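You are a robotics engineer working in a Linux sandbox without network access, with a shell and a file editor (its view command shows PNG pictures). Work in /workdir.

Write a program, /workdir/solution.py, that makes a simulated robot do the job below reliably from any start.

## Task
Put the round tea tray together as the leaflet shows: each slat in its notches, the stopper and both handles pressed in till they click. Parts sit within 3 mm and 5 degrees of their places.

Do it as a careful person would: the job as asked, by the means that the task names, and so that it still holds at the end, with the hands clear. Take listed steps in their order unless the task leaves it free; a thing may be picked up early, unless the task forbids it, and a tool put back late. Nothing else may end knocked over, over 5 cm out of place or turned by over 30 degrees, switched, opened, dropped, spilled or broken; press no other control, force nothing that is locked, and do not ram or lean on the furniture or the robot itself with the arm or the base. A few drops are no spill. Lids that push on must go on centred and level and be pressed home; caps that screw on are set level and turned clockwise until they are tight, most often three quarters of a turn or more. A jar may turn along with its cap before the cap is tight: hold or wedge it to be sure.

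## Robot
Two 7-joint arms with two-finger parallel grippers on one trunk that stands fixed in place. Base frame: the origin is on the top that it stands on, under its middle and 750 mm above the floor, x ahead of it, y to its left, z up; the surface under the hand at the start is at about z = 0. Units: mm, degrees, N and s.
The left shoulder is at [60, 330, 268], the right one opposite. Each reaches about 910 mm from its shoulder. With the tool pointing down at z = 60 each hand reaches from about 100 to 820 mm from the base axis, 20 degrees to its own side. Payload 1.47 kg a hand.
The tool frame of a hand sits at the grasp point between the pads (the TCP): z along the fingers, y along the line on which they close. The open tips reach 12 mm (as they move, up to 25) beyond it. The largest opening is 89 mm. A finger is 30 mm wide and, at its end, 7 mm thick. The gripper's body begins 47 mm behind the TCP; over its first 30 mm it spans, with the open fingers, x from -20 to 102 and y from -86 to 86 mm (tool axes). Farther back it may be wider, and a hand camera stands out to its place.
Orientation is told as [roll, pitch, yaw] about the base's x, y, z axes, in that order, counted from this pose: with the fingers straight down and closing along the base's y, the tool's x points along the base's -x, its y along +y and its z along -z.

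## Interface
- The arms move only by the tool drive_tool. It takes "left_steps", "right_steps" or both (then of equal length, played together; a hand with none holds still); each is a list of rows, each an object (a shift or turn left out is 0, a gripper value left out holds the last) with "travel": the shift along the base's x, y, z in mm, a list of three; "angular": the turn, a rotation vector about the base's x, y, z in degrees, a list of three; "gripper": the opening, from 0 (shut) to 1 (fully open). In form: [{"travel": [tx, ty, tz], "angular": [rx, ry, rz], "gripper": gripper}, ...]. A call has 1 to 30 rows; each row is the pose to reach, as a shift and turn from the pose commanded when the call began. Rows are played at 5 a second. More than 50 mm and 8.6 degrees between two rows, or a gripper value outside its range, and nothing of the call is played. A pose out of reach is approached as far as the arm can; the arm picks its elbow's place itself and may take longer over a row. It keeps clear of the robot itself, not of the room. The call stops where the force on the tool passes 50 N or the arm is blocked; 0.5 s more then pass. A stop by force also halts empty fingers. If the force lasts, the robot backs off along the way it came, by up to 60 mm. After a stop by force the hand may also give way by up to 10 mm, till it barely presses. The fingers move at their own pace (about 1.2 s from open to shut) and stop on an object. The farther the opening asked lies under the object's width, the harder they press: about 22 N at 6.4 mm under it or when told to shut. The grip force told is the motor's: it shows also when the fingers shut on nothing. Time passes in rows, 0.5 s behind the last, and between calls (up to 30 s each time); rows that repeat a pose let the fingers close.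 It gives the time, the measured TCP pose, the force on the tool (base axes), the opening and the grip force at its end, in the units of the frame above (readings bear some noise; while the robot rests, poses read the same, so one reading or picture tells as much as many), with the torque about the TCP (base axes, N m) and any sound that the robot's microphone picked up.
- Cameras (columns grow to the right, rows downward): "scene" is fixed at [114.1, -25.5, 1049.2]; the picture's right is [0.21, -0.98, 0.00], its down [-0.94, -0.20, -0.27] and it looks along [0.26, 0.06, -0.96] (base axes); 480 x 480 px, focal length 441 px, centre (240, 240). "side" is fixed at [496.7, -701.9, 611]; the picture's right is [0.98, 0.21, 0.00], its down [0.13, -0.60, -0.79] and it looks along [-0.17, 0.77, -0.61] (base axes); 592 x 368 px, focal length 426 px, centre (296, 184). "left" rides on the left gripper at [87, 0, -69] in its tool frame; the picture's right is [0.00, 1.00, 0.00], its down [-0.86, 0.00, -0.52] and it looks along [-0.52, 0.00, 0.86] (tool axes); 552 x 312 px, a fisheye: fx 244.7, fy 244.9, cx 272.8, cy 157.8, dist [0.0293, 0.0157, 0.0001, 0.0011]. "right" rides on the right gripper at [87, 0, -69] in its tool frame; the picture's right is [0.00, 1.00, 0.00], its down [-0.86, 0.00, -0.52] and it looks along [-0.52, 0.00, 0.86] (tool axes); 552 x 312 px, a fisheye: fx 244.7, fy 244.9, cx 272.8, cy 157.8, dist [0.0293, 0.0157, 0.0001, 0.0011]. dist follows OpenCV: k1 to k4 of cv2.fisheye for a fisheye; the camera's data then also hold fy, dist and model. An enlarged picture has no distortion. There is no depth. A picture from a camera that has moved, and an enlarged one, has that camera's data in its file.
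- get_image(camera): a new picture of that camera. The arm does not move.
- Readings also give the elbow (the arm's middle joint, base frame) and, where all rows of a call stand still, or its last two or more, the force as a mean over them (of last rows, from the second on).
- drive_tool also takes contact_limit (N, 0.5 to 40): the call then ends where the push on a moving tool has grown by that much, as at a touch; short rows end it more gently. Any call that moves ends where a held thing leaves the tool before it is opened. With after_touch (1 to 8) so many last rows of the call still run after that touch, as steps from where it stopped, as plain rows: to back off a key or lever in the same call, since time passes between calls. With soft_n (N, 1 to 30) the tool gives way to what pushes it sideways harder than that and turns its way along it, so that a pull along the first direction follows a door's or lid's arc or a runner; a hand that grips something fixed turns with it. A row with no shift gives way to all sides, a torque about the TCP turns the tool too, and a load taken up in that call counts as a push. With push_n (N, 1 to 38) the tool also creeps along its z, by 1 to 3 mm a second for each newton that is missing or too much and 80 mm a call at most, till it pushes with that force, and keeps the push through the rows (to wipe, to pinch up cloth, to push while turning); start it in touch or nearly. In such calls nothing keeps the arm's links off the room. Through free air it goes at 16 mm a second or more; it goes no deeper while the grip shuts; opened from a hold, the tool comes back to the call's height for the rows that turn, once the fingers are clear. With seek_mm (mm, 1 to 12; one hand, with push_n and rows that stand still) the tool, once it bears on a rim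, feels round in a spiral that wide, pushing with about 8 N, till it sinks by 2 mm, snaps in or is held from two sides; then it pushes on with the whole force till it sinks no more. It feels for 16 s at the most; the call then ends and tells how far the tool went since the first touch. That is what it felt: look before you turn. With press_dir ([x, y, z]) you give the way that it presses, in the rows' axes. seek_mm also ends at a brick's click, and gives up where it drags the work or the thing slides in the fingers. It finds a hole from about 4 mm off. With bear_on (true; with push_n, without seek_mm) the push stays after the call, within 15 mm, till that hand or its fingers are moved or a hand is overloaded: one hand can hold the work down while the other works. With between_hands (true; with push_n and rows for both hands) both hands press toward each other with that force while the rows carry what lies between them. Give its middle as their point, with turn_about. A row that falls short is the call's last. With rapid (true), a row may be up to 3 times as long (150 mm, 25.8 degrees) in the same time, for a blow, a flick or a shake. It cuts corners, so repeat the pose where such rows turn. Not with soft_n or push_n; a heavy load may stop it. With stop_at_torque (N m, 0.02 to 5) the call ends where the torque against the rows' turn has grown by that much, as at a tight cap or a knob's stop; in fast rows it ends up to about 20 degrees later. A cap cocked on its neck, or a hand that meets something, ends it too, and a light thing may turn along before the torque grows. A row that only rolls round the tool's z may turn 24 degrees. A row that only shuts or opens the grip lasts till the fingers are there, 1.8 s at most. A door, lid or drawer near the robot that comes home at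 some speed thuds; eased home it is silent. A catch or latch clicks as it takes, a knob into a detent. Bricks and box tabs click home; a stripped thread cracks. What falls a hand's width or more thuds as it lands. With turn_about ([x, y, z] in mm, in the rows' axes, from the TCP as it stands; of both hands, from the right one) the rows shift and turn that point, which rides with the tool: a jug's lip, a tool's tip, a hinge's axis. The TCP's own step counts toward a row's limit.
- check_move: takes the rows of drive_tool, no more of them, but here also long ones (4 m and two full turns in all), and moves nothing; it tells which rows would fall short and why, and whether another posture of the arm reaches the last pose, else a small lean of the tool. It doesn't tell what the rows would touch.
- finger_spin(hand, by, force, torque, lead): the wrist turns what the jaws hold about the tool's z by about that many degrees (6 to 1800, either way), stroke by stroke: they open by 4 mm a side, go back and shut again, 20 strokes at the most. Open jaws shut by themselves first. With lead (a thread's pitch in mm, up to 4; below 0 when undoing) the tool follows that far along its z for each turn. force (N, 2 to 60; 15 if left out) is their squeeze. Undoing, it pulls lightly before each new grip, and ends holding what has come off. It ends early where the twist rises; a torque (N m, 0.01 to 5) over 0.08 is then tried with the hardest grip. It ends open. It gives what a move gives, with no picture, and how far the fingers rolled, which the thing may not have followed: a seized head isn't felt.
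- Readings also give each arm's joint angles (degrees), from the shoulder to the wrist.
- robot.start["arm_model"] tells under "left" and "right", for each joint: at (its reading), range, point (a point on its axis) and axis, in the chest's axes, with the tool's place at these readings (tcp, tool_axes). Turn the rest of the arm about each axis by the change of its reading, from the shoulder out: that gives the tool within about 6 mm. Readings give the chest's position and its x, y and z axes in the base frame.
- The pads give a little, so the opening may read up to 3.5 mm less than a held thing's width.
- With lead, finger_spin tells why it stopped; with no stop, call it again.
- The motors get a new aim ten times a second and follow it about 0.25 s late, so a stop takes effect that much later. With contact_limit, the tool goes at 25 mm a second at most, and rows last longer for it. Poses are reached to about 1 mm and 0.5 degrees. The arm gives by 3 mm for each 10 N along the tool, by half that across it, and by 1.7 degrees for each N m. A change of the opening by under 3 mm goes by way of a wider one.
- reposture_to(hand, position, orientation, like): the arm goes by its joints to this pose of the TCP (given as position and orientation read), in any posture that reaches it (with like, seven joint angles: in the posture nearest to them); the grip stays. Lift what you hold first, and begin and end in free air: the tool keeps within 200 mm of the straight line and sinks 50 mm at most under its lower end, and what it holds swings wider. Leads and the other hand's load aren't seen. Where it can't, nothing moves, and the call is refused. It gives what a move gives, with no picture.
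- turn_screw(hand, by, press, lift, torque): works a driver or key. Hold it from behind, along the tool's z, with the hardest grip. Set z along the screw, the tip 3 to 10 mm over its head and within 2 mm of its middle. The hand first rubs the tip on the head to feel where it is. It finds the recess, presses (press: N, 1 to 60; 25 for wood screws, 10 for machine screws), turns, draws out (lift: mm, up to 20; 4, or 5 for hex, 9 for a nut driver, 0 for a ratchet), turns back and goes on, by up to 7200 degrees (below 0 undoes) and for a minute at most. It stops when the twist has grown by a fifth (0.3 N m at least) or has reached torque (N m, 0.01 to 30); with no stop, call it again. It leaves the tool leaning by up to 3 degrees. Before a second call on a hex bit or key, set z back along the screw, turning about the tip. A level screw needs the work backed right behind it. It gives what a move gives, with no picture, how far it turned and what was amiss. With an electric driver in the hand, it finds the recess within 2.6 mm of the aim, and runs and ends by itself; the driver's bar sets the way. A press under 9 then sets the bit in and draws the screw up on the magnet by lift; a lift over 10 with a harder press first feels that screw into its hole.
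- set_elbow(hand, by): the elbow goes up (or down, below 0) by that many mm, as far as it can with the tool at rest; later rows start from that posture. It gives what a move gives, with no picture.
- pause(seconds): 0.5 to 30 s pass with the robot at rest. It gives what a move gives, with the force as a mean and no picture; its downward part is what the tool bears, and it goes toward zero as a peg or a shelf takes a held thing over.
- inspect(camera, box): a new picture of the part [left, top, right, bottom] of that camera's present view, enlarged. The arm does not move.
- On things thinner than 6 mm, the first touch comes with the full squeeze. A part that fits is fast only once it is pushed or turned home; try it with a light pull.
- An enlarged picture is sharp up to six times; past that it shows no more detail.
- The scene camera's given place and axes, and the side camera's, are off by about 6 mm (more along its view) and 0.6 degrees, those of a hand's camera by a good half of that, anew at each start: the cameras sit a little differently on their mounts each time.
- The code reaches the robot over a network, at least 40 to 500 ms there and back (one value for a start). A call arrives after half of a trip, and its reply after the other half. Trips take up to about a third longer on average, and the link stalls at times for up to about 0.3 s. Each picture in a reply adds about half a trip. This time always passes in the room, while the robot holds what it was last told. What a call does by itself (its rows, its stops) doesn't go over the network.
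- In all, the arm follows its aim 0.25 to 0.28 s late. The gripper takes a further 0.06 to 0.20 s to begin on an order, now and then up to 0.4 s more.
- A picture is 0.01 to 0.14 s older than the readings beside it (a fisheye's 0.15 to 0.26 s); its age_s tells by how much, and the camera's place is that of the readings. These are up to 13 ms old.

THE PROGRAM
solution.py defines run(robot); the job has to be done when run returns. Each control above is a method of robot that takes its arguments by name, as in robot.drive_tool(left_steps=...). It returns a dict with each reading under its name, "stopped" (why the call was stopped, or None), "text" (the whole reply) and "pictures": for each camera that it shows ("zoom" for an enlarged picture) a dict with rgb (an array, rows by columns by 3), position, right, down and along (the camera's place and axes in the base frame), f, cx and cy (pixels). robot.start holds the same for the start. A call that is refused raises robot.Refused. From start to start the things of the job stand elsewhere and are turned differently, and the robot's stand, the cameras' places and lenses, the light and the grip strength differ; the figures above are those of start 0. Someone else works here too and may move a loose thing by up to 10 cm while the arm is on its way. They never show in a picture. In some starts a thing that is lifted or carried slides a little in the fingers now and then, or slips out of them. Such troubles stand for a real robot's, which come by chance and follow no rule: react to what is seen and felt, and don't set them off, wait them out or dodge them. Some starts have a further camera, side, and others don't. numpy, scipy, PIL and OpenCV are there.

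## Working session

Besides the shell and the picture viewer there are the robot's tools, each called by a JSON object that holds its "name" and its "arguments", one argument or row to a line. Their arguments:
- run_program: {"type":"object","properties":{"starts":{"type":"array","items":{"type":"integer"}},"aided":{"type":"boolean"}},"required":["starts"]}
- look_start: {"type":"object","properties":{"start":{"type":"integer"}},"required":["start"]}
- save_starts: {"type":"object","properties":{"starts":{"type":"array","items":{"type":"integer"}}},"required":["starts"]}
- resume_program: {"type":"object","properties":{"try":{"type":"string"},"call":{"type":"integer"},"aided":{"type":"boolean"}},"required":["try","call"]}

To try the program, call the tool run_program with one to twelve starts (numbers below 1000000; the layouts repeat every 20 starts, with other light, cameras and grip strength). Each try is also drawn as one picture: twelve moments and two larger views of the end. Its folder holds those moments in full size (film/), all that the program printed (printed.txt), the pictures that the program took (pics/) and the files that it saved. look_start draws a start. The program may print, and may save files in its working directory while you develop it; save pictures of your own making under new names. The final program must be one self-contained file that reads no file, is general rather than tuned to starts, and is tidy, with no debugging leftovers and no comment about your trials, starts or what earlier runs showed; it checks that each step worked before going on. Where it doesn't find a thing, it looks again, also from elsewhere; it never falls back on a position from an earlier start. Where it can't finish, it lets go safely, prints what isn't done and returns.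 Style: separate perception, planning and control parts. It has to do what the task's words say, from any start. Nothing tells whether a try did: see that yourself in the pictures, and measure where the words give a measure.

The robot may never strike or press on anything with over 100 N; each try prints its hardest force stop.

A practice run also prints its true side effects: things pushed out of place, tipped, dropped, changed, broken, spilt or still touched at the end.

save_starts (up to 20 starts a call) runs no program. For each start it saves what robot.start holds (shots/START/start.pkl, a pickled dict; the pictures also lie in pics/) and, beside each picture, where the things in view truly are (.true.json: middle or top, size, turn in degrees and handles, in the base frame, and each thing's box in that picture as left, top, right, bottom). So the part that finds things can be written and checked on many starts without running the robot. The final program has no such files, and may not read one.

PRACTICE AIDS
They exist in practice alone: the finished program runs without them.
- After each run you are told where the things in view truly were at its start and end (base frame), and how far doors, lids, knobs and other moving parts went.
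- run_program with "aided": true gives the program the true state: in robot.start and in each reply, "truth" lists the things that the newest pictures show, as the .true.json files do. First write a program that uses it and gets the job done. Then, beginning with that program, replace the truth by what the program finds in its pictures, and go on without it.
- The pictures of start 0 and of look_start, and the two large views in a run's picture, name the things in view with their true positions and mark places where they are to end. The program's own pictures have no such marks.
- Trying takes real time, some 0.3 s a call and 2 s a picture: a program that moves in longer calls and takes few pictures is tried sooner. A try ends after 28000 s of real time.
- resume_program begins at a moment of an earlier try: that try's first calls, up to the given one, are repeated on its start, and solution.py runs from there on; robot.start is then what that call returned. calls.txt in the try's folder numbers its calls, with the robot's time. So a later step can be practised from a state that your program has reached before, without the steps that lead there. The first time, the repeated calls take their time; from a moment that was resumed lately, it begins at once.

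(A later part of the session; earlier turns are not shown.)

```bash
cd /workdir && cat src/30_perception.py
```

```text
# ======================================================================
# Perception: pictures, tall things, the tub and the parts
# ======================================================================

class View:
    """An enlarged picture of a hand camera, with the grippers that may cover things in it."""

    def __init__(self, picture, T, hand, shields):
        self.mounted, self.hand, self.shields = T, hand, shields
        self.f, self.centre = picture["f"], np.array([picture["cx"], picture["cy"]]) - 0.5
        self.log = np.log(cv2.GaussianBlur(picture["rgb"].astype(np.float32), (0, 0), 0.7) + 6)
        self.size = np.array(self.log.shape[1::-1])

    @property
    def T(self):
        return nudged(self.mounted, self.hand.camera_error)

    def project(self, points, T=None):
        """Pixels of the points, and the mm that a pixel spans there."""
        seen = apply(inv(self.T if T is None else T), points)
        scale = np.maximum(seen[..., 2], 1) / self.f
        return self.centre + seen[..., :2] / scale[..., None], scale

    def rays(self, pixels):
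        return np.concatenate([(pixels - self.centre) / self.f, np.ones_like(pixels[..., :1])], -1) @ self.T[:3, :3].T

    def sample(self, pixels, image=None):
        pixels = pixels.astype(np.float32)
        return cv2.remap(self.log if image is None else image, pixels[..., 0], pixels[..., 1], cv2.INTER_LINEAR,
                         borderMode=cv2.BORDER_REPLICATE)

    def open_mask(self):
        """The pixels that no gripper covers."""
        mask = np.ones(self.size[::-1], np.uint8)
        for shield in self.shields:
            for corners in shield.corners():
                cut = np.linspace(corners[:, None], corners[None], 9).reshape(-1, 3)
                pixels, scale = self.project(cut)
                pixels = pixels[scale * self.f > 20]
                if len(pixels) > 2:
                    cv2.fillConvexPoly(mask, cv2.convexHull(pixels.astype(np.int32)), 0)
        mask[[0, -1]] = mask[:, [0, -1]] = 0
        return cv2.erode(mask, np.ones((15, 15), np.uint8))

    def shows(self, points, pixels):
        shown = ((pixels > 4) & (pixels < self.size - 5)).all(1)
        for shield in self.shields:
            shown &= ~shield.hides(points, self.T[:3, 3], 0.3)
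        return shown


class Plan:
    """A level grid over the table, on which pictures are laid."""

    def __init__(self, views, height, cell=2.0):
        feet = np.array([view.T[:2, 3] for view in views])
        self.corner, self.cell = np.maximum(feet.min(0) - 380, (60, -700)), cell
        counts = (np.minimum(feet.max(0) + 300, (720, 700)) - self.corner) / cell
        self.points = self.place(np.moveaxis(np.indices(counts.astype(int)), 0, -1), height)
        self.layers = []
        for view in views:
            pixels = view.project(self.points)[0]
            self.layers.append((view.sample(pixels), view.sample(pixels, view.open_mask()) > 0))

    def place(self, cells, height):
        cells = np.asarray(cells, float)
        return np.concatenate([self.corner + self.cell * cells, np.full_like(cells[..., :1], height)], -1)

    def cells(self, points):
        return (points[..., :2] - self.corner) / self.cell

    def fuse(self, measure):
        """Mean of a measure over the pictures, where the better lit ones count more."""
        total, weight = 0.0, 1e-6
        for log, seen in self.layers:
            if seen.any():
                light = log @ LIGHT
                share = seen * np.exp(2 * cv2.blur(light - np.median(light[seen]), (9, 9)))
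                total, weight = total + share * measure(log, seen), weight + share
        return (total / weight).astype(np.float32)


def clutter_map(views):
    """A function that tells how much detail the table shows at some points; bare table has least."""
    def detail(log, _):
        return np.abs(cv2.GaussianBlur(log, (0, 0), 0.8) - cv2.GaussianBlur(log, (0, 0), 3)).max(2)

    plan = Plan(views, 0, cell=2.5)
    amount = plan.fuse(detail)
    amount = cv2.blur(np.where(amount > 0, amount, amount.max() / 4), (17, 17))
    return lambda points: ndimage.map_coordinates(amount, plan.cells(points).T, order=0, cval=1).mean()


def grey_things(views):
    """Points over what is greyer than the wooden table: the low boards, and the cloth, which is lighter and higher.
    Glare looks grey too, but not from all sides."""
    plan, warmths, lights = Plan(views, 8), [], []
    for log, seen in plan.layers:
        for values, weights in ((warmths, tint(1, 1)), (lights, LIGHT)):
            value = cv2.blur(log @ weights, (3, 3))
            values.append(np.where(seen, value - np.median(value[seen]), -9))
    lightest = np.max(lights, 0)
    warmth = np.where(np.array(lights) > lightest - 0.5, warmths, -9).max(0)
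    grey = ndimage.binary_opening((warmth < -0.15) & (lightest > -9), iterations=2)
    labels, heights = ndimage.label(ndimage.binary_closing(grey, iterations=2))[0], np.zeros(grey.shape)
    for label in np.flatnonzero(np.bincount(labels.ravel()) > 400)[1:]:
        region = labels == label
        table = np.percentile(lightest[ndimage.binary_dilation(region, iterations=20) & ~region], 65)
        heights[region] = CLOTH_HEIGHT if np.median(lightest[region]) > table + 0.14 else BOARD_HEIGHT
    return np.column_stack([plan.points[heights > 0, :2], heights[heights > 0]])


def tall_points(views, floor=48.0):
    """Points on things taller than the parts, by a plane sweep through nearby pictures."""
    def texture(view):
        small = cv2.resize(view.log, None, fx=0.5, fy=0.5, interpolation=cv2.INTER_AREA)
        detail = small - cv2.GaussianBlur(small, (0, 0), 2.5)
        return np.dstack([detail @ LIGHT, view.open_mask()[::2, ::2]])

    main, eye = views[0], views[0].T[:3, 3]
    (own, seen), others = np.moveaxis(texture(main), 2, 0), [(view, texture(view)) for view in views[1:]]
    rays = main.rays(2 * np.moveaxis(np.indices(own.shape)[::-1], 0, -1) + 0.5)
    heights = eye[2] - 1 / np.linspace(1 / (eye[2] + 150), 1 / (eye[2] - 310), 90)
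    frame = np.array([(0, 0), (0, 99), (99, 99), (99, 0)])
    energy, costs = cv2.blur(own * own, (7, 7)), []
    for height in heights:
        corners = rays[frame[:, 1], frame[:, 0]]
        corners = eye + corners * (height - eye[2]) / corners[:, 2:]
        worst = 0
        for view, image in others:
            warp = cv2.getPerspectiveTransform(np.float32(view.project(corners)[0] - 0.5) / 2, np.float32(frame))
            theirs, covered = np.moveaxis(cv2.warpPerspective(image, warp, own.shape[::-1]), 2, 0)
            cost = cv2.blur((own - theirs) ** 2, (7, 7)) / (energy + cv2.blur(theirs * theirs, (7, 7)) + 1e-4)
            worst = np.maximum(worst, np.where(covered > 0.99, cost, -1 if height < floor and height > -10 else 1))
        costs.append(worst)
    costs = np.array(costs, np.float32)
    best, least = costs.argmin(0), costs.min(0)
    rival = np.where(np.abs(np.arange(len(heights))[:, None, None] - best) > 3, costs, 1).min(0)
    low = costs[heights < floor - 12].min(0)
    sure = (seen > 0) & (energy > 3e-4) & (least < 0.2) & (least < 0.7 * rival) & (least < 0.5 * low)
    sure &= (heights[best] > floor) & (best < len(heights) - 1)
    points = eye + rays[sure] * ((heights[best[sure]] - eye[2]) / rays[sure][:, 2])[:, None]
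    return points[cKDTree(points).query_ball_point(points, 12, return_length=True) >= 25] if sure.any() else points


def solid_points(points, least=120):
    """The points without the small specks among them."""
    if not len(points):
        return points
    cells = ((points[:, :2] - points[:, :2].min(0)) // 8).astype(int)
    filled = np.zeros(cells.max(0) + 1, bool)
    filled[tuple(cells.T)] = True
    labels = ndimage.label(filled, np.ones((3, 3)))[0][tuple(cells.T)]
    return points[np.bincount(labels)[labels] >= least]


@dataclass(eq=False)
class Fit:
    T: np.ndarray
    shape: Shape = None
    support: float = 0.0        # share of the model's edges that the pictures bear out
    length: float = 0.0         # mm of edge seen in a picture, on average
    mount: np.ndarray = None
    measured: bool = False      # from close by

    @property
    def cloud(self):
        return apply(self.T, self.shape.skin)

    def on_table(self):
        """The pose, raised if it reaches below the table."""
        return shifted(self.T, max(-self.cloud[:, 2].min(), 0) * Z)

    def box(self, margin=0.0):
        size = self.shape.size / 2 + margin
        return Boxes(np.column_stack([-size, size]), self.T)


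OUTLINE_MOVES = np.float32(list(itertools.product(*[np.linspace(-0.85, 0.85, 13)] * 2, *[np.linspace(-0.4, 0.4, 5)] * 2)))


def common_move(steps, pixels, normals):
    """Index along each normal under the shift, swell and turn of the whole outline that meets most edges."""
    count = steps.shape[1] // 2
    spokes = pixels - pixels.mean(0)
    spokes /= np.linalg.norm(spokes, axis=1).max()
    effects = np.column_stack([normals, (spokes * normals).sum(1), (spokes[:, ::-1] * (1, -1) * normals).sum(1)])
    some = slice(None, None, len(steps) // 110 + 1)
    table = np.pad(np.minimum(steps[some], 0.2), ((0, 0), (2 * count,) * 2)).astype(np.float32)
    index = np.float32(count * effects[some]) @ OUTLINE_MOVES.T
    index += np.float32(3 * count + 0.5 + table.shape[1] * np.arange(len(table)))[:, None]
    gain = table.take(index.astype(np.int32)).mean(0) * (1 - 0.08 * (OUTLINE_MOVES ** 2).sum(1))
    return count * (1 + effects @ OUTLINE_MOVES[gain.argmax()])


def find_steps(view, pixels, normals, weights, reach, together):
    """Offset in pixels and strength of the best edge along each normal.

    With LIGHT any step in brightness counts, else a fall of the tint outward."""
    stride = max(reach / 10, 0.7)
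    count, width = int(np.ceil(reach / stride)), 2 if weights is LIGHT else 3
    offsets = stride * np.arange(-count - width - 1, count + width + 2)
    lines = pixels[:, None] + offsets[:, None] * normals[:, None]
    aside = 1.5 * normals[:, None, ::-1] * (1, -1)
    profile = sum(view.sample(lines + k * aside) for k in (-1, 0, 1)) @ weights / 3
    if weights is not LIGHT:
        behind = np.median(profile[:, -count // 2 - width:], axis=1, keepdims=True)
        profile = 0.3 * np.tanh(np.maximum(profile - behind, -0.05) / 0.3)
    steps = ndimage.correlate1d(profile, np.r_[np.ones(width), 0, -np.ones(width)] / width)[:, width:-width]
    steps = np.abs(steps) if weights is LIGHT else steps
    inner, index = steps[:, 1:-1], np.arange(2 * count + 1)
    if together:
        near = np.exp(-((index - common_move(inner, pixels, normals)[:, None]) / 2) ** 2)
    else:
        near = 1 - 0.4 * (index / count - 1) ** 2
    peaks = (inner >= steps[:, :-2]) & (inner >= steps[:, 2:])
    best, rows = (inner * peaks * near).argmax(1), np.arange(len(steps))
    before, peak, after = (steps[rows, best + k] for k in range(3))
    between = np.clip((before - after) / np.minimum(2 * (before - 2 * peak + after), -1e-6), -0.5, 0.5)
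    return stride * (best - count + between), np.maximum(peak, 0) * peaks[rows, best]


def fit_edges(edges, T, views, weights, reaches, freedom, axes=None, calibrate=False):
    """Moves a model from pose T until its edges lie on those in the pictures.

    edges(T, view, camera) gives the edge points, their pixels, outward normals and spacing.
    reaches are the search distances of the rounds, and freedom is how far the model may shift
    and turn along axes. With calibrate, the error of the camera's mount is fitted as well."""
    axes = np.eye(3) if axes is None else axes
    mount = (4, 4, 4, 0.5, 0.5, 0.5)
    spread = np.r_[freedom, 0.3, np.full(3 * len(views), 0.3), mount if calibrate else []]
    state, fit = np.zeros(len(spread)), Fit(T)
    contrast = 0.08 if weights is LIGHT else 0.12
    for reach in reaches:
        blocks = []
        for index, view in enumerate(views):
            jitter = slice(7 + 3 * index, 10 + 3 * index)
            camera = shifted(nudged(view.T, state[-6:]) if calibrate else view.T, state[jitter])
            points, pixels, normals, spacing = edges(T, view, camera)
            if len(points) < 8:
                continue
            scale = view.project(points, camera)[1]
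            offsets, strength = find_steps(view, pixels, normals, weights, max(reach / scale.mean(), 2.5), reach > 6)
            slope = -((pixels - view.centre) * normals).sum(1) / view.f
            across = np.column_stack([normals, slope]) @ camera[:3, :3].T
            J = np.zeros((len(points), len(state)))
            J[:, :6] = np.hstack([across @ axes, np.radians(np.cross(points - T[:3, 3], across)) @ axes])
            J[:, 6], J[:, jitter] = scale * (weights is not LIGHT), -across
            if calibrate:
                lever = np.radians(np.cross(points - camera[:3, 3], across))
                J[:, -6:] = -np.hstack([across @ camera[:3, :3], lever @ camera[:3, :3]])
            blocks.append((J, offsets * scale - J[:, 6] * state[6], np.minimum(strength / contrast, 1),
                           np.maximum(0.8 * scale, 0.3), np.broadcast_to(spacing, len(points))))
        if not blocks:
            return Fit(T)
        J, miss, trust, blur, spacing = map(np.concatenate, zip(*blocks))
        step = np.zeros(len(state))
        for loose in (0.8, 0.4, 0.2, 0.12):
            width = np.maximum(loose * reach, blur)
            weight = trust ** 2 * spacing / spacing.mean() / (1 + ((miss - J @ step) / width) ** 2) ** 2 / (3 * blur ** 2)
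            step = np.linalg.solve((J.T * weight) @ J + np.diag(spread ** -2), J.T @ (weight * miss) - state / spread ** 2)
        state += step
        T = pose(T[:3, 3] + axes @ step[:3], rot(axes @ step[3:6]) @ T[:3, :3])
        borne = trust * np.exp(-0.5 * ((miss - J @ step) / blur) ** 2)
        fit = Fit(T, None, np.average(borne, weights=spacing), spacing.sum() / len(views), mount=state[-6:])
    return fit


@lru_cache(maxsize=1)
def tub_lines():
    """The tub's sharp edges as points with their directions."""
    ear = TUB_HEIGHT - 0.35
    circles = [(88.1, TUB_HEIGHT - 0.15, 70, (0, 0)), (86.1, TUB_FLOOR, 70, (0, 0)), (5.0, TUB_FLOOR - 1.5, 16, (0, 0))]
    circles += [(3.4, ear, 14, (a * HOLE_X, b * HOLE_Y)) for a in (1, -1) for b in (1, -1)]
    lines = [(ring(*circle), np.cross(Z, ring(1, 0, circle[2]))) for circle in circles]
    sides = ((-30, 115.1), (30, 115.1), 24), ((31.9, 96), (31.9, 113), 12), ((-31.9, 96), (-31.9, 113), 12)
    for s, (a, b, count) in itertools.product((1, -1), sides):
        a, b = np.r_[s * np.array(a), ear], np.r_[s * np.array(b), ear]
        lines.append((np.linspace(a, b, count), np.tile(unit(b - a), (count, 1))))
    return tuple(map(np.vstack, zip(*lines)))


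def tub_edges(T, view, camera, covers=()):
    points, along = tub_lines()
    eye = apply(inv(T), camera[:3, 3])
    at_rim = points + (eye - points) * ((TUB_HEIGHT - points[:, 2]) / (eye[2] - points[:, 2]))[:, None]
    sunk = points[:, 2] <= TUB_FLOOR
    rim = ~sunk & (np.hypot(points[:, 0], points[:, 1]) < 90)
    shown = ~(sunk & (np.hypot(at_rim[:, 0], at_rim[:, 1]) > 85.5))
    shown &= ~(rim & (((eye - points) * unit(points * (1, 1, 0))).sum(1) > -17))
    points, along = apply(T, points), along @ T[:3, :3].T
    pixels = view.project(points, camera)[0]
    shown &= view.shows(points, pixels)
    for cover in covers:
        shown &= ~cover.hides(points, camera[:3, 3], 1.5)
    normals = unit(view.project(points + 0.1 * along, camera)[0] - pixels)[:, ::-1] * (1, -1)
    return points[shown], pixels[shown], normals[shown], 3.0


def measure_tub(T, views, covers=(), rough=False, turn=10.0, calibrate=False):
    """The tub's pose from a guess at it, which may be rough, and off by about turn degrees."""
    reaches = ((14, 10, 7, 4, 3) if rough else ()) + (2.5, 2, 1.5, 1, 1)
    freedom = (20, 20, 0.2, 0.03, 0.03, turn)
    return fit_edges(partial(tub_edges, covers=covers), T, views, LIGHT, reaches, freedom, calibrate=calibrate)


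def spot_tub(views):
    """The tub's rough pose, from its green rim and ears, or None."""
    def green(log, seen):
        lit = seen & (log @ LIGHT > np.median((log @ LIGHT)[seen]) - 0.3)
        red, yellow = (v - np.median(v[lit]) for v in (log @ tint(red=1), log @ tint(yellow=1)))
        return (red < -0.06) & (yellow > -0.13)

    plan = Plan(views, TUB_HEIGHT - 4)
    mask = plan.fuse(green)
    x, y = np.indices((121, 121)) * plan.cell - 60 * plan.cell
    radius = np.hypot(x, y)
    rim, around = (radius > 84) & (radius < TUB_RADIUS), (radius > 97) & (radius < 112)
    match = cv2.filter2D(mask, -1, np.float32(rim / rim.sum() - around / around.sum()), borderType=cv2.BORDER_CONSTANT)
    if match.max() < 0.33:
        return None
    centre = plan.place(np.unravel_index(match.argmax(), match.shape), 0)
    ear = np.array([(x, s * y, 0) for x in range(-30, 31, 4) for y in (100, 104, 108, 112) for s in (1, -1)])
    options = [pose(centre, rot(angle * Z)) for angle in range(-90, 90)]
    return max(options, key=lambda T: ndimage.map_coordinates(mask, plan.cells(apply(T, ear)).T, order=1).sum())


def silhouette(T, view, camera, shape, covers=()):
    """Points along the outline of a part, as a camera sees it."""
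    corners = apply(T, shape.corners)
    flat, scale = view.project(corners, camera)
    flat = np.clip(flat, -3000, 3000).astype(np.float32)
    firsts = np.cumsum([0] + [len(piece) for piece in shape.pieces])
    hulls = [a + cv2.convexHull(flat[a:b], returnPoints=False)[:, 0] for a, b in zip(firsts, firsts[1:])]
    a, b = np.concatenate(hulls), np.concatenate([np.roll(hull, -1) for hull in hulls])
    lengths = np.linalg.norm(flat[b] - flat[a], axis=1) * (scale[a] + scale[b]) / 2
    ends = np.cumsum(lengths)
    spacing = max(2 * scale.mean(), shape.size.max() / 120, 0.6)
    along = np.arange(spacing / 2, ends[-1], spacing)
    edge = np.searchsorted(ends, along)
    a, b = a[edge], b[edge]
    points = corners[b] + ((ends[edge] - along) / lengths[edge])[:, None] * (corners[a] - corners[b])
    pixels = view.project(points, camera)[0]
    normals = unit(flat[b] - flat[a])[:, ::-1] * (1, -1)
    shown = view.shows(points, pixels)
    if len(hulls) > 1:
        body = np.zeros(view.size[::-1], np.uint8)
        for hull in hulls:
            cv2.fillConvexPoly(body, np.rint(flat[hull] * 8).astype(np.int32), 255, shift=3)
        shown &= view.sample((pixels + 2.2 * normals)[None], body)[0] < 100
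    for cover in covers:
        shown[shown] = ~cover.hides(points[shown], camera[:3, 3], 0.3)
    at_end = np.abs((points[shown] - T[:3, 3]) @ T[:3, 0]) > max(shape.size[0] / 2 - 9, 30)
    return points[shown], pixels[shown], normals[shown], spacing * (1 + 4 * at_end)


def fit_part(shape, T, views, reaches, rise=20.0, freedom=None, axes=None, covers=()):
    """Fits a part's outline. Unless a freedom is given, it may slide over the table, move up or down
    by about rise, and turn as far as its form lets that be seen."""
    if freedom is None:
        freedom = (20, 20, rise, *{"slat": (1.5, 10, 15), "bearer": (8, 8, 10)}.get(shape.kind, (20, 20, 20)))
        axes = rot(heading(T[:, 0]) * Z)
    fit = fit_edges(partial(silhouette, shape=shape, covers=covers), T, views, shape.tint, reaches, freedom, axes)
    fit.shape = shape
    return fit


def colour_agrees(fit, views, slack=0.0):
    """Whether a fitted part has the colour of its kind: red, dark wood, or yellowish."""
    points, shades = apply(fit.T, fit.shape.outline), []
    for view in views:
        pixels = view.project(points)[0]
        pixels = pixels[view.shows(points, pixels)]
        if len(pixels) > 5:
            colour = np.median(view.sample(pixels[None])[0], 0) - np.median(view.log[::8, ::8], (0, 1)) / 2
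            shades += [colour @ tint(1, -0.6)] * len(pixels)
    low, high = fit.shape.shade
    return bool(shades) and low - slack < np.median(shades) < high + slack


def best_views(views, point, count):
    """The pictures that show a point best, from different sides."""
    chosen = []
    around = point + np.vstack([ring(50, 0, 6), ring(12, 0, 6)])
    shown = {view: view.shows(around, view.project(around)[0]).mean() for view in views}
    for view in sorted(views, key=lambda view: np.linalg.norm(view.T[:3, 3] - point) / (shown[view] + 1e-3)):
        if shown[view] > 0.4 and all(np.linalg.norm(view.T[:3, 3] - other.T[:3, 3]) > 45 for other in chosen):
            chosen.append(view)
    return chosen[:count]


def best_fit(shape, guesses, views, reaches, keep=3, **options):
    """The best fit from several guesses, of which the poor ones are dropped early."""
    early = sorted((fit_part(shape, T, views, reaches[:2], **options) for T in guesses), key=lambda fit: -fit.support)
    return max((fit_part(shape, fit.T, views, reaches[2:], **options) for fit in early[:keep]), key=lambda fit: fit.support)


def measure_part(rough, views, covers, shapes):
    """A loose part's pose from close pictures, or None. Each way in which it may lie is tried, and for a long part
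    each long one among the shapes, laid from either end. If it was taken for the first shape, that has the doubt."""
    fits = []
    for shape in filter(rough.shape.resembles, dict.fromkeys(shapes)):
        excess = (shape.size[0] - rough.shape.size[0]) / 2
        guesses = [rough.T] * (shape is rough.shape)
        for x in (excess, -excess) if abs(excess) > 2 else (0,):
            guesses += shape.lying_at(apply(rough.T, x * X), heading(rough.T[:, 0]))
        fit = best_fit(shape, guesses, views, (9, 5, 3, 2, 2, 2), keep=5 if shape is rough.shape else 2, rise=8,
                       covers=covers)
        if fit.support > 0.45 and colour_agrees(fit, views, 0.07 * (fit.support > 0.65)):
            fits.append(fit)
    fit = max(fits, key=lambda fit: fit.support + 0.05 * (fit.shape is rough.shape is shapes[0]), default=None)
    if fit:
        fit.measured, fit.T = True, fit.on_table()
        if fit.shape is STOPPER:
            fit.T = pose(fit.T[:3, 3], frame_from(x=Z + 0.2 * X, z=fit.T[:3, 2]))
    return fit


def measure_held(shape, guess, tool, width, views):
    """The pose of a part that may have slid between the pads of a tool, mainly in their own plane."""
    rock, centre = 6 if width > 40 else 1.2, pose(tip_reach(width) * Z)
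    slides = [pose((x, 0, z), rot(turn * Y)) for x, z, turn in
              ((0, 0, 0), (9, 0, 0), (-9, 0, 0), (0, 6, 0), (0, 0, 12), (0, 0, -12))]
    guesses = [tool @ centre @ slide @ inv(tool @ centre) @ guess for slide in slides]
    return best_fit(shape, guesses, views, (7, 5, 3, 2, 1.5, 1, 1), freedom=(6, 0.4, 4, rock, 8, rock), axes=tool[:3, :3])


def check_held(shape, guess, tool, view):
    """The pose of a part in a tool from the tool's own camera, which cannot tell its depth or its pitch."""
    return fit_part(shape, guess, [view], (4, 3, 2, 1.5, 1), freedom=(3, 0.4, 0.02, 0.1, 0.02, 1), axes=tool[:3, :3])


def measure_fitted(shape, T, views, covers):
    """The pose of a part at or near its place T."""
    freedom = (20, 20, 8, 0.02 if shape.long else 10, 10, 15)
    return best_fit(shape, [T, shifted(T, 5 * Z)], views, (4, 3, 2, 1.5, 1.5), freedom=freedom, axes=T[:3, :3], covers=covers)


def likely_poses(shape, plan, mark, level):
    """Yields guesses at a part's pose for each peak of the match between its top view and a map of its tint."""
    size = int(shape.size.max() / 2 / plan.cell) + 7
    poses = [spin(turn * Z) for turn in range(0, 180, 4)] if shape.long else shape.lying_at((0, 0, 0), 0)
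    around = np.moveaxis(np.indices((2 * size + 1,) * 2), 0, -1) * plan.cell - size * plan.cell
    matches = []
    for T in poses:
        body = np.ones(around.shape[:2], np.uint8)
        body[tuple(np.rint(apply(T, shape.skin[::3])[:, :2] / plan.cell).astype(int).T + size)] = 0
        off = cv2.distanceTransform(body, cv2.DIST_L2, 3) * plan.cell
        body, halo = off < 1, (off > 5) & (off < 11)
        kernel = np.float32(body / body.sum() - 0.6 * halo / halo.sum())
        matches.append(cv2.filter2D(mark, -1, kernel, borderType=cv2.BORDER_CONSTANT))
    matches = np.array(matches)
    match = matches.max(0)
    while match.max() > 0.1:
        peak = np.unravel_index(match.argmax(), match.shape)
        position, order = plan.place(peak, level), np.argsort(-matches[:, peak[0], peak[1]])
        best = shifted(poses[order[0]], position)
        yield shape.lying_at(position, heading(best[:, 0])) if shape.long else [shifted(poses[k], position) for k in order[:5]]
        local = np.abs(apply(inv(best), plan.points)[..., :2])
        match[(local < (shape.size[0] / 2, 12)).all(2) if shape.long else np.linalg.norm(plan.points - position, axis=2) < 20] = 0


def overlap(fit, other):
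    """Share of one part that lies where the other does, seen from above."""
    distances = cKDTree(apply(other.T, other.shape.outline)[:, :2]).query(apply(fit.T, fit.shape.outline)[:, :2])[0]
    return np.mean(distances < 4)


def share_out(fits, wanted):
    """Picks among rival fits, at most one to a place, those that best make up the wanted shapes."""
    places = []
    for fit in sorted(fits, key=lambda fit: -fit.support):
        place = next((place for place in places if max(overlap(fit, place[0]), overlap(place[0], fit)) > 0.4), None)
        place.append(fit) if place else places.append([fit])
    table = [[next((fit for fit in place if fit.shape is shape), None) for shape in wanted] for place in places]
    worth = np.reshape([fit.support if fit else 0 for row in table for fit in row], (len(places), len(wanted)))
    return [table[row][column] for row, column in zip(*linear_sum_assignment(-worth)) if table[row][column]]


def spot_parts(views, wanted, sought, level=16.0, lowest=-4.0):
    """Rough fits of the wanted parts at about some level; sought tells for points whether a part may lie there."""
    plan = Plan(views, level + 1, cell=2.5)
    disc = cv2.getStructuringElement(cv2.MORPH_ELLIPSE, (17, 17))

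    def narrow(shape, log, seen):
        value = cv2.GaussianBlur(log @ shape.tint, (0, 0), 0.6)
        ground = cv2.dilate(cv2.erode(np.where(seen, value, 9), disc), disc)
        return np.tanh(np.maximum(value - ground - 0.04, 0) / (0.6 if shape is STOPPER else 0.2))

    free, found = sought(plan.points), []
    for group in ([BEARER, *SLATS[:3]], [SLATS[3]], [STOPPER], [HANDLE]):
        fits = []
        for shape in filter(wanted.count, group):
            mark = plan.fuse(partial(narrow, shape)) * free
            for count, guesses in enumerate(itertools.islice(likely_poses(shape, plan, mark, level), 14)):
                near, sure = best_views(views, guesses[0][:3, 3], 3), [fit for fit in fits if fit.support > 0.6]
                if count > 1 and len(group) == 1 and len(share_out(sure, [shape] * 2)) >= wanted.count(shape):
                    break
                if colour_agrees(Fit(guesses[0], shape), near) or not shape.long:
                    fit = best_fit(shape, guesses, near, (12, 7, 4, 3, 2.5), keep=2, rise=2.5)
                    if fit.support > 0.4 and lowest < fit.T[2, 3] < level + 29 and colour_agrees(fit, near):
                        fits.append(fit)
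        for fit in share_out([fit for fit in fits if all(overlap(fit, other) < 0.4 for other in found)],
                             [shape for shape in wanted if shape in group]):
            found.append(fit)
            free &= cKDTree(fit.cloud[:, :2]).query(plan.points[..., :2], distance_upper_bound=9)[0] > 9
    return found
```

```bash
cd /workdir && cat dev/hooks.py dev/ed.py dev/t_plan.py; sed -n 1,140p src/10_geometry.py | grep -n "^def \|^class \|    def "
```

```text
import time, pickle, traceback, os
_T0=time.time(); _LOG=open('log.txt','w'); _N=[0]; _VIEWS=[]; _CALLS=[0]
np.set_printoptions(precision=2,suppress=True,linewidth=200)
def log(*a): print(*a,file=_LOG,flush=True)
def _pose(T): return f"{T[:3,3].round(1)} yaw {heading(T[:,0]):.1f} pitch {np.degrees(np.arcsin(T[2,0])):.1f} roll {np.degrees(np.arctan2(T[2,1],T[2,2])):.1f}"
_call=Link.call
def _logged(self,name,**k):
    try: r=_call(self,name,**k)
    except Setback as e: log('   REFUSED',name,e,k.get('hand'),np.round(k.get('position',0)),np.round(k.get('like',0)),self.readings['left_joint angles'],self.readings['right_joint angles']); raise
    _CALLS[0]+=1
    s=k.get('hand') or k.get('camera') or ('left' if 'left_steps' in k else 'right'); R=self.readings
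    opts={a:b for a,b in k.items() if a not in('left_steps','right_steps','hand','position','orientation','like','camera','press_dir')}
    rows=k.get(s+'_steps'); extra={a:b for a,b in r.items() if not a.startswith(('left','right','chest','stopped in')) and 'times; it' not in a and a not in('pictures','text','truth','clock','stopped')}
    log(f"  #{_CALLS[0]} t={R['clock']:.0f} {name[:5]} {s[0]}",(len(rows),np.round(rows[-1].get('travel',()),1),rows[0].get('gripper','')) if rows else '',opts or '',*(('->',R[s+'_position'],'F',R[s+'_wrist_force'],*(('T',R[s+'_wrist_torque']) if rows and len(rows) in(8,9) and not opts else ()),'o',R[s+'_opening'],'g',R[s+'_gripper_force']) if name!='inspect' else ()),(r.get('stopped') or '').replace('the force on the tool changed by as much as was asked','TOUCH').split('; the commanded')[0].replace('stopped in ','').replace(f'({s} hand)',''),extra or '')
    if r.get('stopped') and 'as much as was asked' not in r['stopped']: log('      TEXT',' | '.join(l for l in r['text'].split('\n') if not l.startswith(('left_','right_','chest','clock')))[:500])
    return r
Link.call=_logged
_vinit=View.__init__
def _vi(self,picture,T,hand,shields):
    _vinit(self,picture,T,hand,shields); self.rgb=picture['rgb']; self.n=_CALLS[0]
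    self.raw=dict(f=picture['f'],cx=picture['cx'],cy=picture['cy'],rgb=cv2.imencode('.png',picture['rgb'])[1])
    os.makedirs('v',exist_ok=True)
    pickle.dump((self.raw,T,hand.side,hand.camera_error,[(s.limits,s.T) for s in shields],hand.T,hand.held and (hand.held.shape.name,hand.held.T,hand.held.width)),open(f'v/{self.n}.pkl','wb'))
View.__init__=_vi
def _fitlog(name):
    f=globals()[name]
    def g(*a,**k):
        t=time.process_time(); r=f(*a,**k)
        views=[v for x in list(a)+list(k.values()) if isinstance(x,list) for v in x if isinstance(v,View)]
        for x in (r if isinstance(r,list) else [r]):
            log(f' {name}',[v.n for v in views],*((x.shape.name if x.shape else '',_pose(x.T),'s %.2f l %.0f'%(x.support,x.length)) if isinstance(x,Fit) else (x if x is None else _pose(x),)),'%.1fs'%(time.process_time()-t))
            if isinstance(x,Fit) and name!='spot_parts': pickle.dump((name,[v.n for v in views],x.shape and x.shape.name,x.T),_FITS); _FITS.flush()
        return r
    globals()[name]=g
_FITS=open('fits.pkl','wb')
for _n in('measure_tub','measure_part','measure_held','check_held','measure_fitted','spot_parts','spot_tub'): _fitlog(_n)
_fit_part=fit_part
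def fit_part(*a,**k):
    r=_fit_part(*a,**k)
    caller=traceback.extract_stack(limit=2)[0].name
    if caller not in('<genexpr>','best_fit','check_held','<listcomp>'):
        log(' fit in',caller,[v.n for v in a[2]],r.shape.name,_pose(r.T),'s %.2f l %.0f'%(r.support,r.length),'from',_pose(a[1])); pickle.dump((caller,[v.n for v in a[2]],r.shape.name,r.T),_FITS); _FITS.flush()
    return r
def _wrap(cls,name):
    f=getattr(cls,name)
    def g(self,*a,**k):
        d=[x.side if isinstance(x,Hand) else x.shape.name+str(x.T[:3,3].round(1)) if isinstance(x,(Place,Fit)) else f'T {_pose(x.T)} grip {x.grip and (x.grip.width,x.grip.cost,x.grip.T[:3,3].round(1))}' if isinstance(x,Reach) else _pose(x) if isinstance(x,np.ndarray) and x.shape==(4,4) else '' for x in a]
        log(f'== {name}',*d,f'[real {time.time()-_T0:.0f} cpu {time.process_time():.0f}]')
        if name=='fill': pickle.dump(dict(bench={a:b for a,b in vars(self.bench).items() if a in('tall','margin','tub','side')},loose=[(x.shape.name,x.T,x.support) for x in self.bench.loose],fitted=[T for T in self.bench.fitted.values()],cam=[h.camera_error for h in self.hands]),open(f'state_{_CALLS[0]}.pkl','wb'))
        try: r=f(self,*a,**k)
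        except Setback as e: log('   SETBACK',name,type(e).__name__,e); raise
        if name=='examine': log('   held',_pose(a[0].held.T),a[0].held.width)
        return r
    setattr(cls,name,g)
for _n in('prepare','calibrate','find_tub','find_part','pick','grasp','examine','pass_over','line_up','insert','confirm','recover','fill','press_home','drag','work_free','put_down','review','survey','finish'):
    if hasattr(Fitter,_n): _wrap(Fitter,_n)
_run=run
def run(robot):
    try: _run(robot)
    except Exception: log(traceback.format_exc()); print(traceback.format_exc()[-600:])
    print('calls',_CALLS[0],'real %.0f cpu %.0f'%(time.time()-_T0,time.process_time()))
def sub(fn,a,b,n=1):
    s=open(fn).read(); assert s.count(a)>=1,(fn,a); assert n==0 or s.count(a)==n,(fn,a,s.count(a)); open(fn,'w').write(s.replace(a,b))
def between(fn,a,b,new):
    s=open(fn).read(); assert s.count(a)==1,(fn,a,s.count(a)); i=s.index(a); j=s.index(b,i+1) if b else len(s); open(fn,'w').write(s[:i]+new+s[j:])
H,G,S,P,L,B,C,J=['/workdir/src/'+x+'.py' for x in('00_head','10_geometry','20_shapes','30_perception','40_planning','45_bench','50_control','60_job')]
from env import *
WANT=[p.shape for p in leaflet()]
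def scene(i):
    fn=f'/workdir/dev/scene_{i}.pkl'
    L,T,S,H,tub=calibrated(i)
    arms=[Arm(s,S) for s in('right','left')]; b=Bench(arms,[np.array(S[s+'_joint angles']) for s in('right','left')]); b.tub=tub
    if not os.path.exists(f'/tmp/tallc_{i}.pkl'):
        V=[mkview(e,H) for e in L if e['tag']=='survey']; pickle.dump([tall_points(V[k:k+3]) for k in range(0,len(V),3)],open(f'/tmp/tallc_{i}.pkl','wb'))
    b.take_in(np.vstack(pickle.load(open(f'/tmp/tallc_{i}.pkl','rb'))),4)
    if os.path.exists(fn): F=[Fit(t,shape_of(n),1) for n,t in pickle.load(open(fn,'rb'))]
    else:
        V=[mkview(e,H) for e in L if e['tag']=='survey' and e['k']==0]
        b.loose=R=spot_parts(V,WANT,b.may_hold_parts); F=[]; print('found',len(R))
        for r in R:
            t=min(parts(T),key=lambda t:np.linalg.norm(r.T[:3,3]-t['centre']))
            V=[mkview(e,H) for e in L if e['tag']=='part' and e['truth']['centre']==t['centre']][:2]
            f=measure_part(r,V,b.covers(r),[r.shape]+WANT)
            tilt=f and angle_between(f.T[:3,2],Z); tt=t['tilt']
            if f and f.shape.kind=='slat': tilt=min(tilt,180-tilt); tt=min(tt,180-tt)
            if f is None or f.shape is not shape_of(t['name']) or np.abs(f.T[:3,3]-t['centre']).max()>2 or abs(tilt-tt)>8: print('   ODD',t['name'],t['centre'],t['tilt'],len(V),f and (f.shape.name,describe(f)))
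            F.append((t['name'],(f or r).T))
        pickle.dump(F,open(fn,'wb')); F=[Fit(t,shape_of(n),1) for n,t in F]
    b.greys=grey_things([mkview(e,H) for e in L if e['tag']=='survey' and e['k']==0])
    b.loose=F; b.bound(); return b,arms
if __name__=='__main__':
  for i in map(int,sys.argv[1:]):
    b,arms=scene(i); out=[]; T0=time.time()
    for place in leaflet():
        f=next((f for f in b.loose if f.shape is place.shape),None)
        if f is None: out.append('MISSING'); continue
        t0=time.time(); P=Planner(b,f)
        order=sorted(arms,key=lambda a:np.linalg.norm(a.shoulder-f.T[:3,3])); r=None
        a,r=P.picking(order,f,place); o=order[a is order[0]]
        if r is None: out.append(f'NONE({f.shape.name} {f.T[:3,3].round()} drags {[(w[:2].round().tolist(),[any(P.pressings(x,f,w)) for x in order]) for w in P.drags(f)[:2]]})')
        else:
            s=('' if a is order[0] else 'far')+'%.1f'%r.grip.cost+('r' if gap(r.T,f.T@r.grip.T)[1]>3 else '')+('n' if r.opening<r.grip.width+8.9 else '')
            if not P.fitting(a,place,inv(r.grip.T),r.grip.width):
                g,t=next(P.passings(a,o,place,inv(r.grip.T),r.grip.width),(0,0)); s+=f'>{t.grip.cost:.1f}@{g.T[2,3]:.0f}' if g else 'MOVE'
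            out.append(s+(f'[{time.time()-t0:.0f}s]' if time.time()-t0>4 else ''))
        b.loose.remove(f); b.fitted[place]=place.T
    print(i,'fence',round(b.fixed.fence[1]),*out,'%.0fs'%(time.time()-T0),flush=True)
9:def unit(v):
14:def rot(vector):
19:def rotvec(matrix):
23:def pose(position=(0, 0, 0), rotation=None):
31:def spin(vector):
35:def inv(T):
39:def apply(T, points):
43:def shifted(T, shift):
47:def nudged(T, step):
52:def swung(T, point, turn):
57:def blend(A, B, share):
63:def gap(A, B):
68:def angle_between(a, b):
72:def heading(v):
76:def roll_pitch_yaw(R):
82:def frame_from(x=None, y=None, z=None):
93:def tool_rotation(yaw, pitch=0.0):
98:def ring(radius, z, count, centre=(0, 0)):
103:class Boxes:
106:    def __init__(self, limits, T=None):
111:    def at(self, T):
114:    def distance(self, points):
120:    def hides(self, points, eye, margin=0.0):
129:    def corners(self):
133:    def surface(self, step):
```

```bash
cd /workdir && cat dev/t_off.py; cd dev && python t_off.py 023; ls /workdir/runs | tail -20
```

```text
from rv import *
import os,glob,sys
for r in sorted(glob.glob(f'/workdir/runs/{sys.argv[1]}_*')):
    run=os.path.basename(r); tub=None; row=[]; rev=False
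    for name,views,shape,T in fits(run):
        if name=='measure_tub': tub=T; nv=len(views)
        if name=='measure_fitted':
            L=inv(tub)@T
            if shape=='bearer': row.append('B%+.1f'%L[0,3])
            else:
                if len(views)>=3 and not rev and len(row)>=9: row.append('\n      |'); rev=True
                k=round(L[0,3]/23); row.append('%+.1f/%+.1f/%+.1f'%(L[0,3]-23*k,L[1,3],L[2,3]-35))
    print(run[-3:],*row)
402 B-0.7 B-0.4 -0.8/-1.3/+0.3 -1.6/-0.2/+1.7 -1.1/-0.4/+0.7 -1.5/+1.7/+0.6 -1.2/-0.2/-1.1 -2.6/-0.5/+1.9 -2.3/-0.6/+1.2 -1.7/-0.1/+1.5 -1.7/+1.3/+1.4 
      | -1.2/-0.4/+0.4 -1.3/+0.2/+1.9 -1.3/+0.6/+0.6 -2.5/+0.4/-0.2 -2.5/+0.4/-1.0 -1.1/+0.2/+0.5 -0.9/+0.4/+1.5 -1.5/+0.8/+1.4 -1.4/+0.4/+0.6 -1.3/-0.5/+0.6 -2.1/+0.2/+1.2 -1.4/+0.6/+0.8 -1.3/+0.1/+0.3 -1.1/+0.3/+1.9 -2.0/+0.7/+0.9 -1.3/+0.9/+0.7
406 B-0.6 B+0.7 +0.4/-0.5/+0.2 +0.4/+0.9/+3.4 +0.1/-0.4/+0.2 +0.6/-0.9/+1.2 +0.3/-0.1/+0.3 +0.5/-0.4/-0.3 -1.2/-0.7/+1.5 -0.9/-0.5/+2.6 
      | -1.2/-0.5/+0.4 -1.4/-0.3/+0.8 -1.2/-0.5/+1.1 -1.1/-0.8/+0.3 -0.8/+0.0/+0.2 -0.8/-0.9/+1.2 -1.3/+0.3/+1.1
408 B+0.3 B-0.5 -0.2/-0.4/+0.3 -0.8/+0.0/+2.1 -1.3/+0.1/+0.4 -0.8/+0.4/+0.5 -0.8/+1.2/-0.8 -2.0/+0.7/+1.1 +1.8/-1.3/+1.6 
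      | +1.6/-1.1/+1.0 +2.0/-0.3/+0.0 +1.7/-0.0/+0.4 +1.6/+0.4/+0.6 +2.2/-0.6/+0.2 +1.7/+0.5/+0.1 +1.7/+0.4/+0.7 +1.1/-0.5/+1.1
409 B-0.7 B+0.3 -0.6/+0.2/+0.5 -1.7/+0.1/+1.7 +0.1/+1.2/+2.7 -0.9/+0.7/+0.0 -0.8/+0.7/-0.6 -1.6/-0.2/+1.1 -1.3/+0.1/+0.9 
      | -0.7/+0.5/+0.4 -1.3/+0.4/+1.5 -0.8/+0.4/+1.5 -1.2/-0.2/+1.1 -0.8/+0.0/+0.9 -1.2/-0.2/+1.8 -1.8/-0.0/+0.1
411 B-0.1 B-0.6 -0.4/-0.3/+0.3 -0.8/-0.9/+1.9 -1.2/+2.5/-0.4 -1.0/+0.5/+0.5 -0.8/+1.2/+0.9 -1.0/+0.8/-0.7 -0.9/+1.1/+1.5 -1.1/-0.1/+1.8 
      | -1.5/+0.3/+0.4 -1.6/-1.3/+0.6 -1.7/+0.6/+0.4 -0.8/+0.5/+0.3 -1.2/-0.1/+0.5 -1.1/+1.1/+0.9 -1.9/+0.5/+0.5
412 B-0.1 B+0.4 +0.4/+0.3/-0.7 +0.6/-1.2/-0.1 +0.8/+0.5/+0.2 +1.1/-0.4/+0.5 +1.0/+0.1/-0.3 +0.7/+0.3/+0.6 +2.0/-0.1/+2.1 
      | +1.9/+0.6/+1.3
414 B-0.4 B-0.3 +0.3/-0.5/+0.2 +0.3/+1.9/+2.1 +0.3/-0.0/+0.3 +0.3/+1.7/+0.7 +0.3/-0.1/+0.2 -0.1/-0.1/+0.7 +1.5/-2.0/+2.9 
      | +0.9/-1.1/+1.0 +0.7/-0.6/+0.5 +0.2/+0.2/+0.9 +0.7/-0.2/+0.9 +0.5/-0.3/+0.3 +0.6/-0.4/+0.5 +0.5/-0.1/+1.0 +0.6/-0.7/+1.3
415 B+0.6 B-0.2 +0.2/-2.1/-0.0 +0.4/-0.3/+1.5 +0.9/-0.6/-0.1 +0.5/-0.5/+0.3 +0.4/+0.1/-0.8 -0.2/+1.0/+0.9 +1.7/-0.4/+1.2 
      | +1.0/-1.8/+0.5 +0.5/+0.1/+1.4 +1.1/-0.6/+1.8 +0.6/-1.2/+1.0 +1.5/-1.0/+1.2 +0.9/+1.2/+1.6 +1.3/-0.1/+1.1
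416 B-0.1 B-0.3 +0.2/-0.1/+0.2 -0.1/-0.3/+1.4 +2.0/+0.1/+0.4 +0.9/-0.1/+0.1 +0.7/-0.4/+0.6 -1.0/+0.2/+1.4 +0.5/-0.8/+1.4 
      | -0.2/-0.7/+0.4 -0.6/-0.6/+1.1 -0.2/-0.3/+1.1 -1.1/-1.0/+0.7 -0.5/-0.3/+0.3 -0.6/+0.7/+1.7 -0.1/-0.5/+1.4
417 B-0.0 B+0.3 +0.5/-0.8/+0.2 -0.1/-0.4/+1.6 -0.2/-0.0/+0.6 +0.3/+0.9/-0.1 -1.3/-1.6/-0.4 -0.4/-0.6/+1.0 +1.0/-1.6/+0.4 
      | +1.9/-0.6/+0.3 +1.3/-0.4/+1.0 +1.9/+0.1/+1.0 +2.0/+0.3/+0.6 +2.3/-0.8/+0.8 +2.0/-0.4/+0.7 +1.5/-1.8/+1.1 +1.5/-1.4/+1.1
418 B+0.1 B+0.6 -0.6/-1.3/+0.1 -1.3/+0.5/+0.8 -0.7/-0.1/+0.3 -1.1/+0.1/+0.7 -1.0/-0.9/+0.1 -1.8/-0.6/+0.8 -1.1/-0.5/+1.0 
      | -0.6/-1.0/+0.4 -0.5/+0.5/+1.2 -0.3/-0.0/+1.2 -0.7/-1.3/+0.7 +0.1/-0.9/+0.5 -0.6/-0.1/+1.1 -0.4/+0.0/+0.9
419 B-0.3
021_start311
021_start312
021_start313
021_start314
021_start317
022_start0
023_start402
023_start406
023_start408
023_start409
023_start411
023_start412
023_start414
023_start415
023_start416
023_start417
023_start418
023_start419
024_start412
025_start412
```

```bash
cd /workdir && ls runs/023_start408 | head -30; cat runs/023_start408/printed.txt; grep -n "== \|measure_fitted" runs/023_start408/log.txt | tail -60 | cut -c1-200; ls dev
```

```text
calls.txt
film.png
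fits.pkl
log.txt
printed.txt
solution.py
state_104.pkl
state_128.pkl
state_157.pkl
state_181.pkl
state_204.pkl
state_231.pkl
state_262.pkl
state_285.pkl
state_315.pkl
state_350.pkl
state_393.pkl
state_63.pkl
v
The tray is put together.
calls 428 real 1511 cpu 118
432:== grasp left T [317.  201.4  44.5] yaw -0.1 pitch 0.0 roll 179.3 grip (13, 0.0, array([ 0. ,  0. , 24.7])) short dark slat[317.  201.1  19.8]   [real 1003 cpu 78]
441:== line_up left short dark slat[-46.   0.  35.] [real 1016 cpu 78]
444:== examine left  [real 1022 cpu 78]
449:== insert left short dark slat[-46.   0.  35.] [255.2   0.1  60.5] yaw -90.5 pitch -0.0 roll -180.0 [real 1022 cpu 79]
456:== confirm left short dark slat[-46.   0.  35.] [real 1036 cpu 79]
458:== find_tub left   [real 1037 cpu 79]
463: measure_fitted [283, 285] short dark slat [255.1   1.5  34.5] yaw 89.3 pitch 0.1 roll -0.0 s 0.79 l 366 0.1s
464:== fill short pale slat[69.  0. 35.]  [real 1043 cpu 80]
465:== find_part   [real 1043 cpu 80]
471:== pick short pale slat[466.5 326.1   7.8]  short pale slat[69.  0. 35.] [real 1053 cpu 81]
474:== grasp left T [466.2 326.1  32.5] yaw -4.7 pitch 0.7 roll -180.0 grip (13, 0.0, array([ 0. ,  0. , 24.7])) short pale slat[466.5 326.1   7.8]   [real 1059 cpu 82]
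483:== line_up left short pale slat[69.  0. 35.] [real 1074 cpu 82]
487:== examine left  [real 1083 cpu 82]
498:== insert left short pale slat[69.  0. 35.] [370.5   0.6  61.4] yaw -90.3 pitch 2.0 roll 177.6 [real 1101 cpu 84]
505:== confirm left short pale slat[69.  0. 35.] [real 1119 cpu 84]
507:== find_tub left   [real 1120 cpu 84]
513: measure_fitted [312, 315] short pale slat [368.9   0.9  36.4] yaw 90.0 pitch -0.5 roll -0.0 s 0.67 l 401 0.1s
514:== fill short pale slat[-69.   0.  35.]  [real 1128 cpu 84]
515:== find_part   [real 1128 cpu 84]
521:== pick short pale slat[289.5 412.2  16.9]  short pale slat[-69.   0.  35.] [real 1138 cpu 86]
524:== grasp left T [288.3 412.5  41.6] yaw 83.3 pitch -0.5 roll 177.0 grip (13, 0.0, array([ 0. ,  0. , 24.7])) short pale slat[289.5 412.2  16.9]   [real 1143 cpu 86]
533:== line_up left short pale slat[-69.   0.  35.] [real 1159 cpu 86]
536:== examine left  [real 1165 cpu 87]
547:== insert left short pale slat[-69.   0.  35.] [232.6   0.3  61.1] yaw -90.9 pitch -0.1 roll 178.0 [real 1180 cpu 88]
554:== confirm left short pale slat[-69.   0.  35.] [real 1201 cpu 88]
556:== find_tub left   [real 1203 cpu 88]
563: measure_fitted [341, 345] short pale slat [234.8  -1.   36.9] yaw 89.8 pitch 0.4 roll -0.0 s 0.70 l 342 0.1s
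564:== find_tub left   [real 1213 cpu 89]
572: measure_fitted [341, 345, 347, 350] short pale slat [234.5  -0.6  36.3] yaw 89.8 pitch 0.3 roll -0.0 s 0.67 l 338 0.2s
573:== fill handle[  0.  106.1  55.3]  [real 1225 cpu 90]
574:== find_part   [real 1225 cpu 90]
587:== pick handle[ 222.9 -241.5   11.8]  handle[  0.  106.1  55.3] [real 1247 cpu 94]
590:== grasp right T [ 219.  -228.7   39.8] yaw 1.1 pitch -11.0 roll -169.6 grip (8, 4.21, array([-0.8, 25.6, 17.5])) handle[ 222.9 -241.5   11.8]   [real 1264 cpu 101]
598:== line_up right handle[  0.  106.1  55.3] [real 1280 cpu 101]
599:== pass_over right handle[  0.  106.1  55.3] [real 1281 cpu 101]
605:== examine right  [real 1299 cpu 102]
618:== examine left  [real 1341 cpu 104]
627:== insert left handle[  0.  106.1  55.3] [301.9 106.5  76.8] yaw -91.3 pitch 15.9 roll -178.6 [real 1353 cpu 106]
637:== confirm left handle[  0.  106.1  55.3] [real 1382 cpu 106]
639:== find_tub left   [real 1383 cpu 106]
646:== fill handle[   0.  -106.1   55.3]  [real 1394 cpu 106]
647:== find_part   [real 1394 cpu 106]
654:== pick handle[ 501.  -305.8   22.5]  handle[   0.  -106.1   55.3] [real 1411 cpu 110]
657:== grasp right T [ 509.3 -307.    46.9] yaw -7.2 pitch -0.8 roll -179.7 grip (8, 0.0, array([ 8. ,  0. , 24.6])) handle[ 501.  -305.8   22.5]   [real 1417 cpu 110]
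665:== line_up right handle[   0.  -106.1   55.3] [real 1430 cpu 110]
670:== examine right  [real 1443 cpu 111]
678:== insert right handle[   0.  -106.1   55.3] [ 310.1 -105.8   79.6] yaw 1.0 pitch -0.8 roll 179.3 [real 1459 cpu 114]
685:== confirm right handle[   0.  -106.1   55.3] [real 1480 cpu 114]
687:== find_tub right   [real 1482 cpu 114]
693:== review [real 1490 cpu 115]
694:== find_tub right  [real 1490 cpu 115]
704: measure_fitted [423, 425, 427] longest dark slat [304.   -0.2  35.1] yaw 90.1 pitch 0.3 roll -0.0 s 0.83 l 493 0.2s
705: measure_fitted [423, 425, 427] long pale slat [326.7   0.2  35.5] yaw 90.1 pitch 0.4 roll -0.0 s 0.64 l 513 0.2s
706: measure_fitted [423, 425, 427] long pale slat [280.6   0.3  35.7] yaw 90.1 pitch 0.2 roll -0.0 s 0.75 l 437 0.2s
707: measure_fitted [423, 425, 427] short dark slat [350.2  -0.2  35.4] yaw 90.2 pitch 0.5 roll -0.0 s 0.70 l 495 0.2s
708: measure_fitted [423, 425, 427] short dark slat [257.7   0.2  35.2] yaw 90.1 pitch 0.3 roll -0.0 s 0.86 l 378 0.2s
709: measure_fitted [423, 425, 427] short pale slat [372.7   1.1  35.9] yaw 90.6 pitch 0.6 roll -0.0 s 0.60 l 418 0.2s
710: measure_fitted [423, 425, 427] short pale slat [234.1  -1.   36.1] yaw 90.3 pitch 0.7 roll -0.0 s 0.79 l 251 0.2s
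711:== finish [real 1508 cpu 118]
712:== recover  [real 1508 cpu 118]
a1.py
ba0.py
cal0.pkl
cal_0.pkl
cal_1.pkl
cal_10.pkl
cal_11.pkl
cal_12.pkl
cal_13.pkl
cal_14.pkl
cal_15.pkl
cal_16.pkl
cal_17.pkl
cal_18.pkl
cal_19.pkl
cal_2.pkl
cal_3.pkl
cal_4.pkl
cal_5.pkl
cal_6.pkl
cal_7.pkl
cal_8.pkl
cal_9.pkl
ds.py
ed.py
env.py
gather.py
hooks.py
kin0.py
meas.py
oldscenes
ortho0.py
rv.py
scene_0.pkl
scene_1.pkl
scene_10.pkl
scene_11.pkl
scene_12.pkl
scene_13.pkl
scene_14.pkl
scene_15.pkl
scene_16.pkl
scene_17.pkl
scene_18.pkl
scene_19.pkl
scene_2.pkl
scene_3.pkl
scene_4.pkl
scene_5.pkl
scene_6.pkl
scene_7.pkl
scene_8.pkl
scene_9.pkl
t_6.py
t_arm.py
t_bare.py
t_cal.py
t_col.py
t_det.py
t_det0.py
t_det1.py
t_fit.py
t_geo.py
t_grey.py
t_guard.py
t_kin.py
t_mv.py
t_near.py
t_noise.py
t_off.py
t_one.py
t_plan.py
t_rest.py
t_ring.py
t_roll.py
t_shade.py
t_tall.py
t_tub.py
t_why.py
vw.py
x_base.py
x_drag.py
x_noise.py
x_reach.py
xlib.py
```

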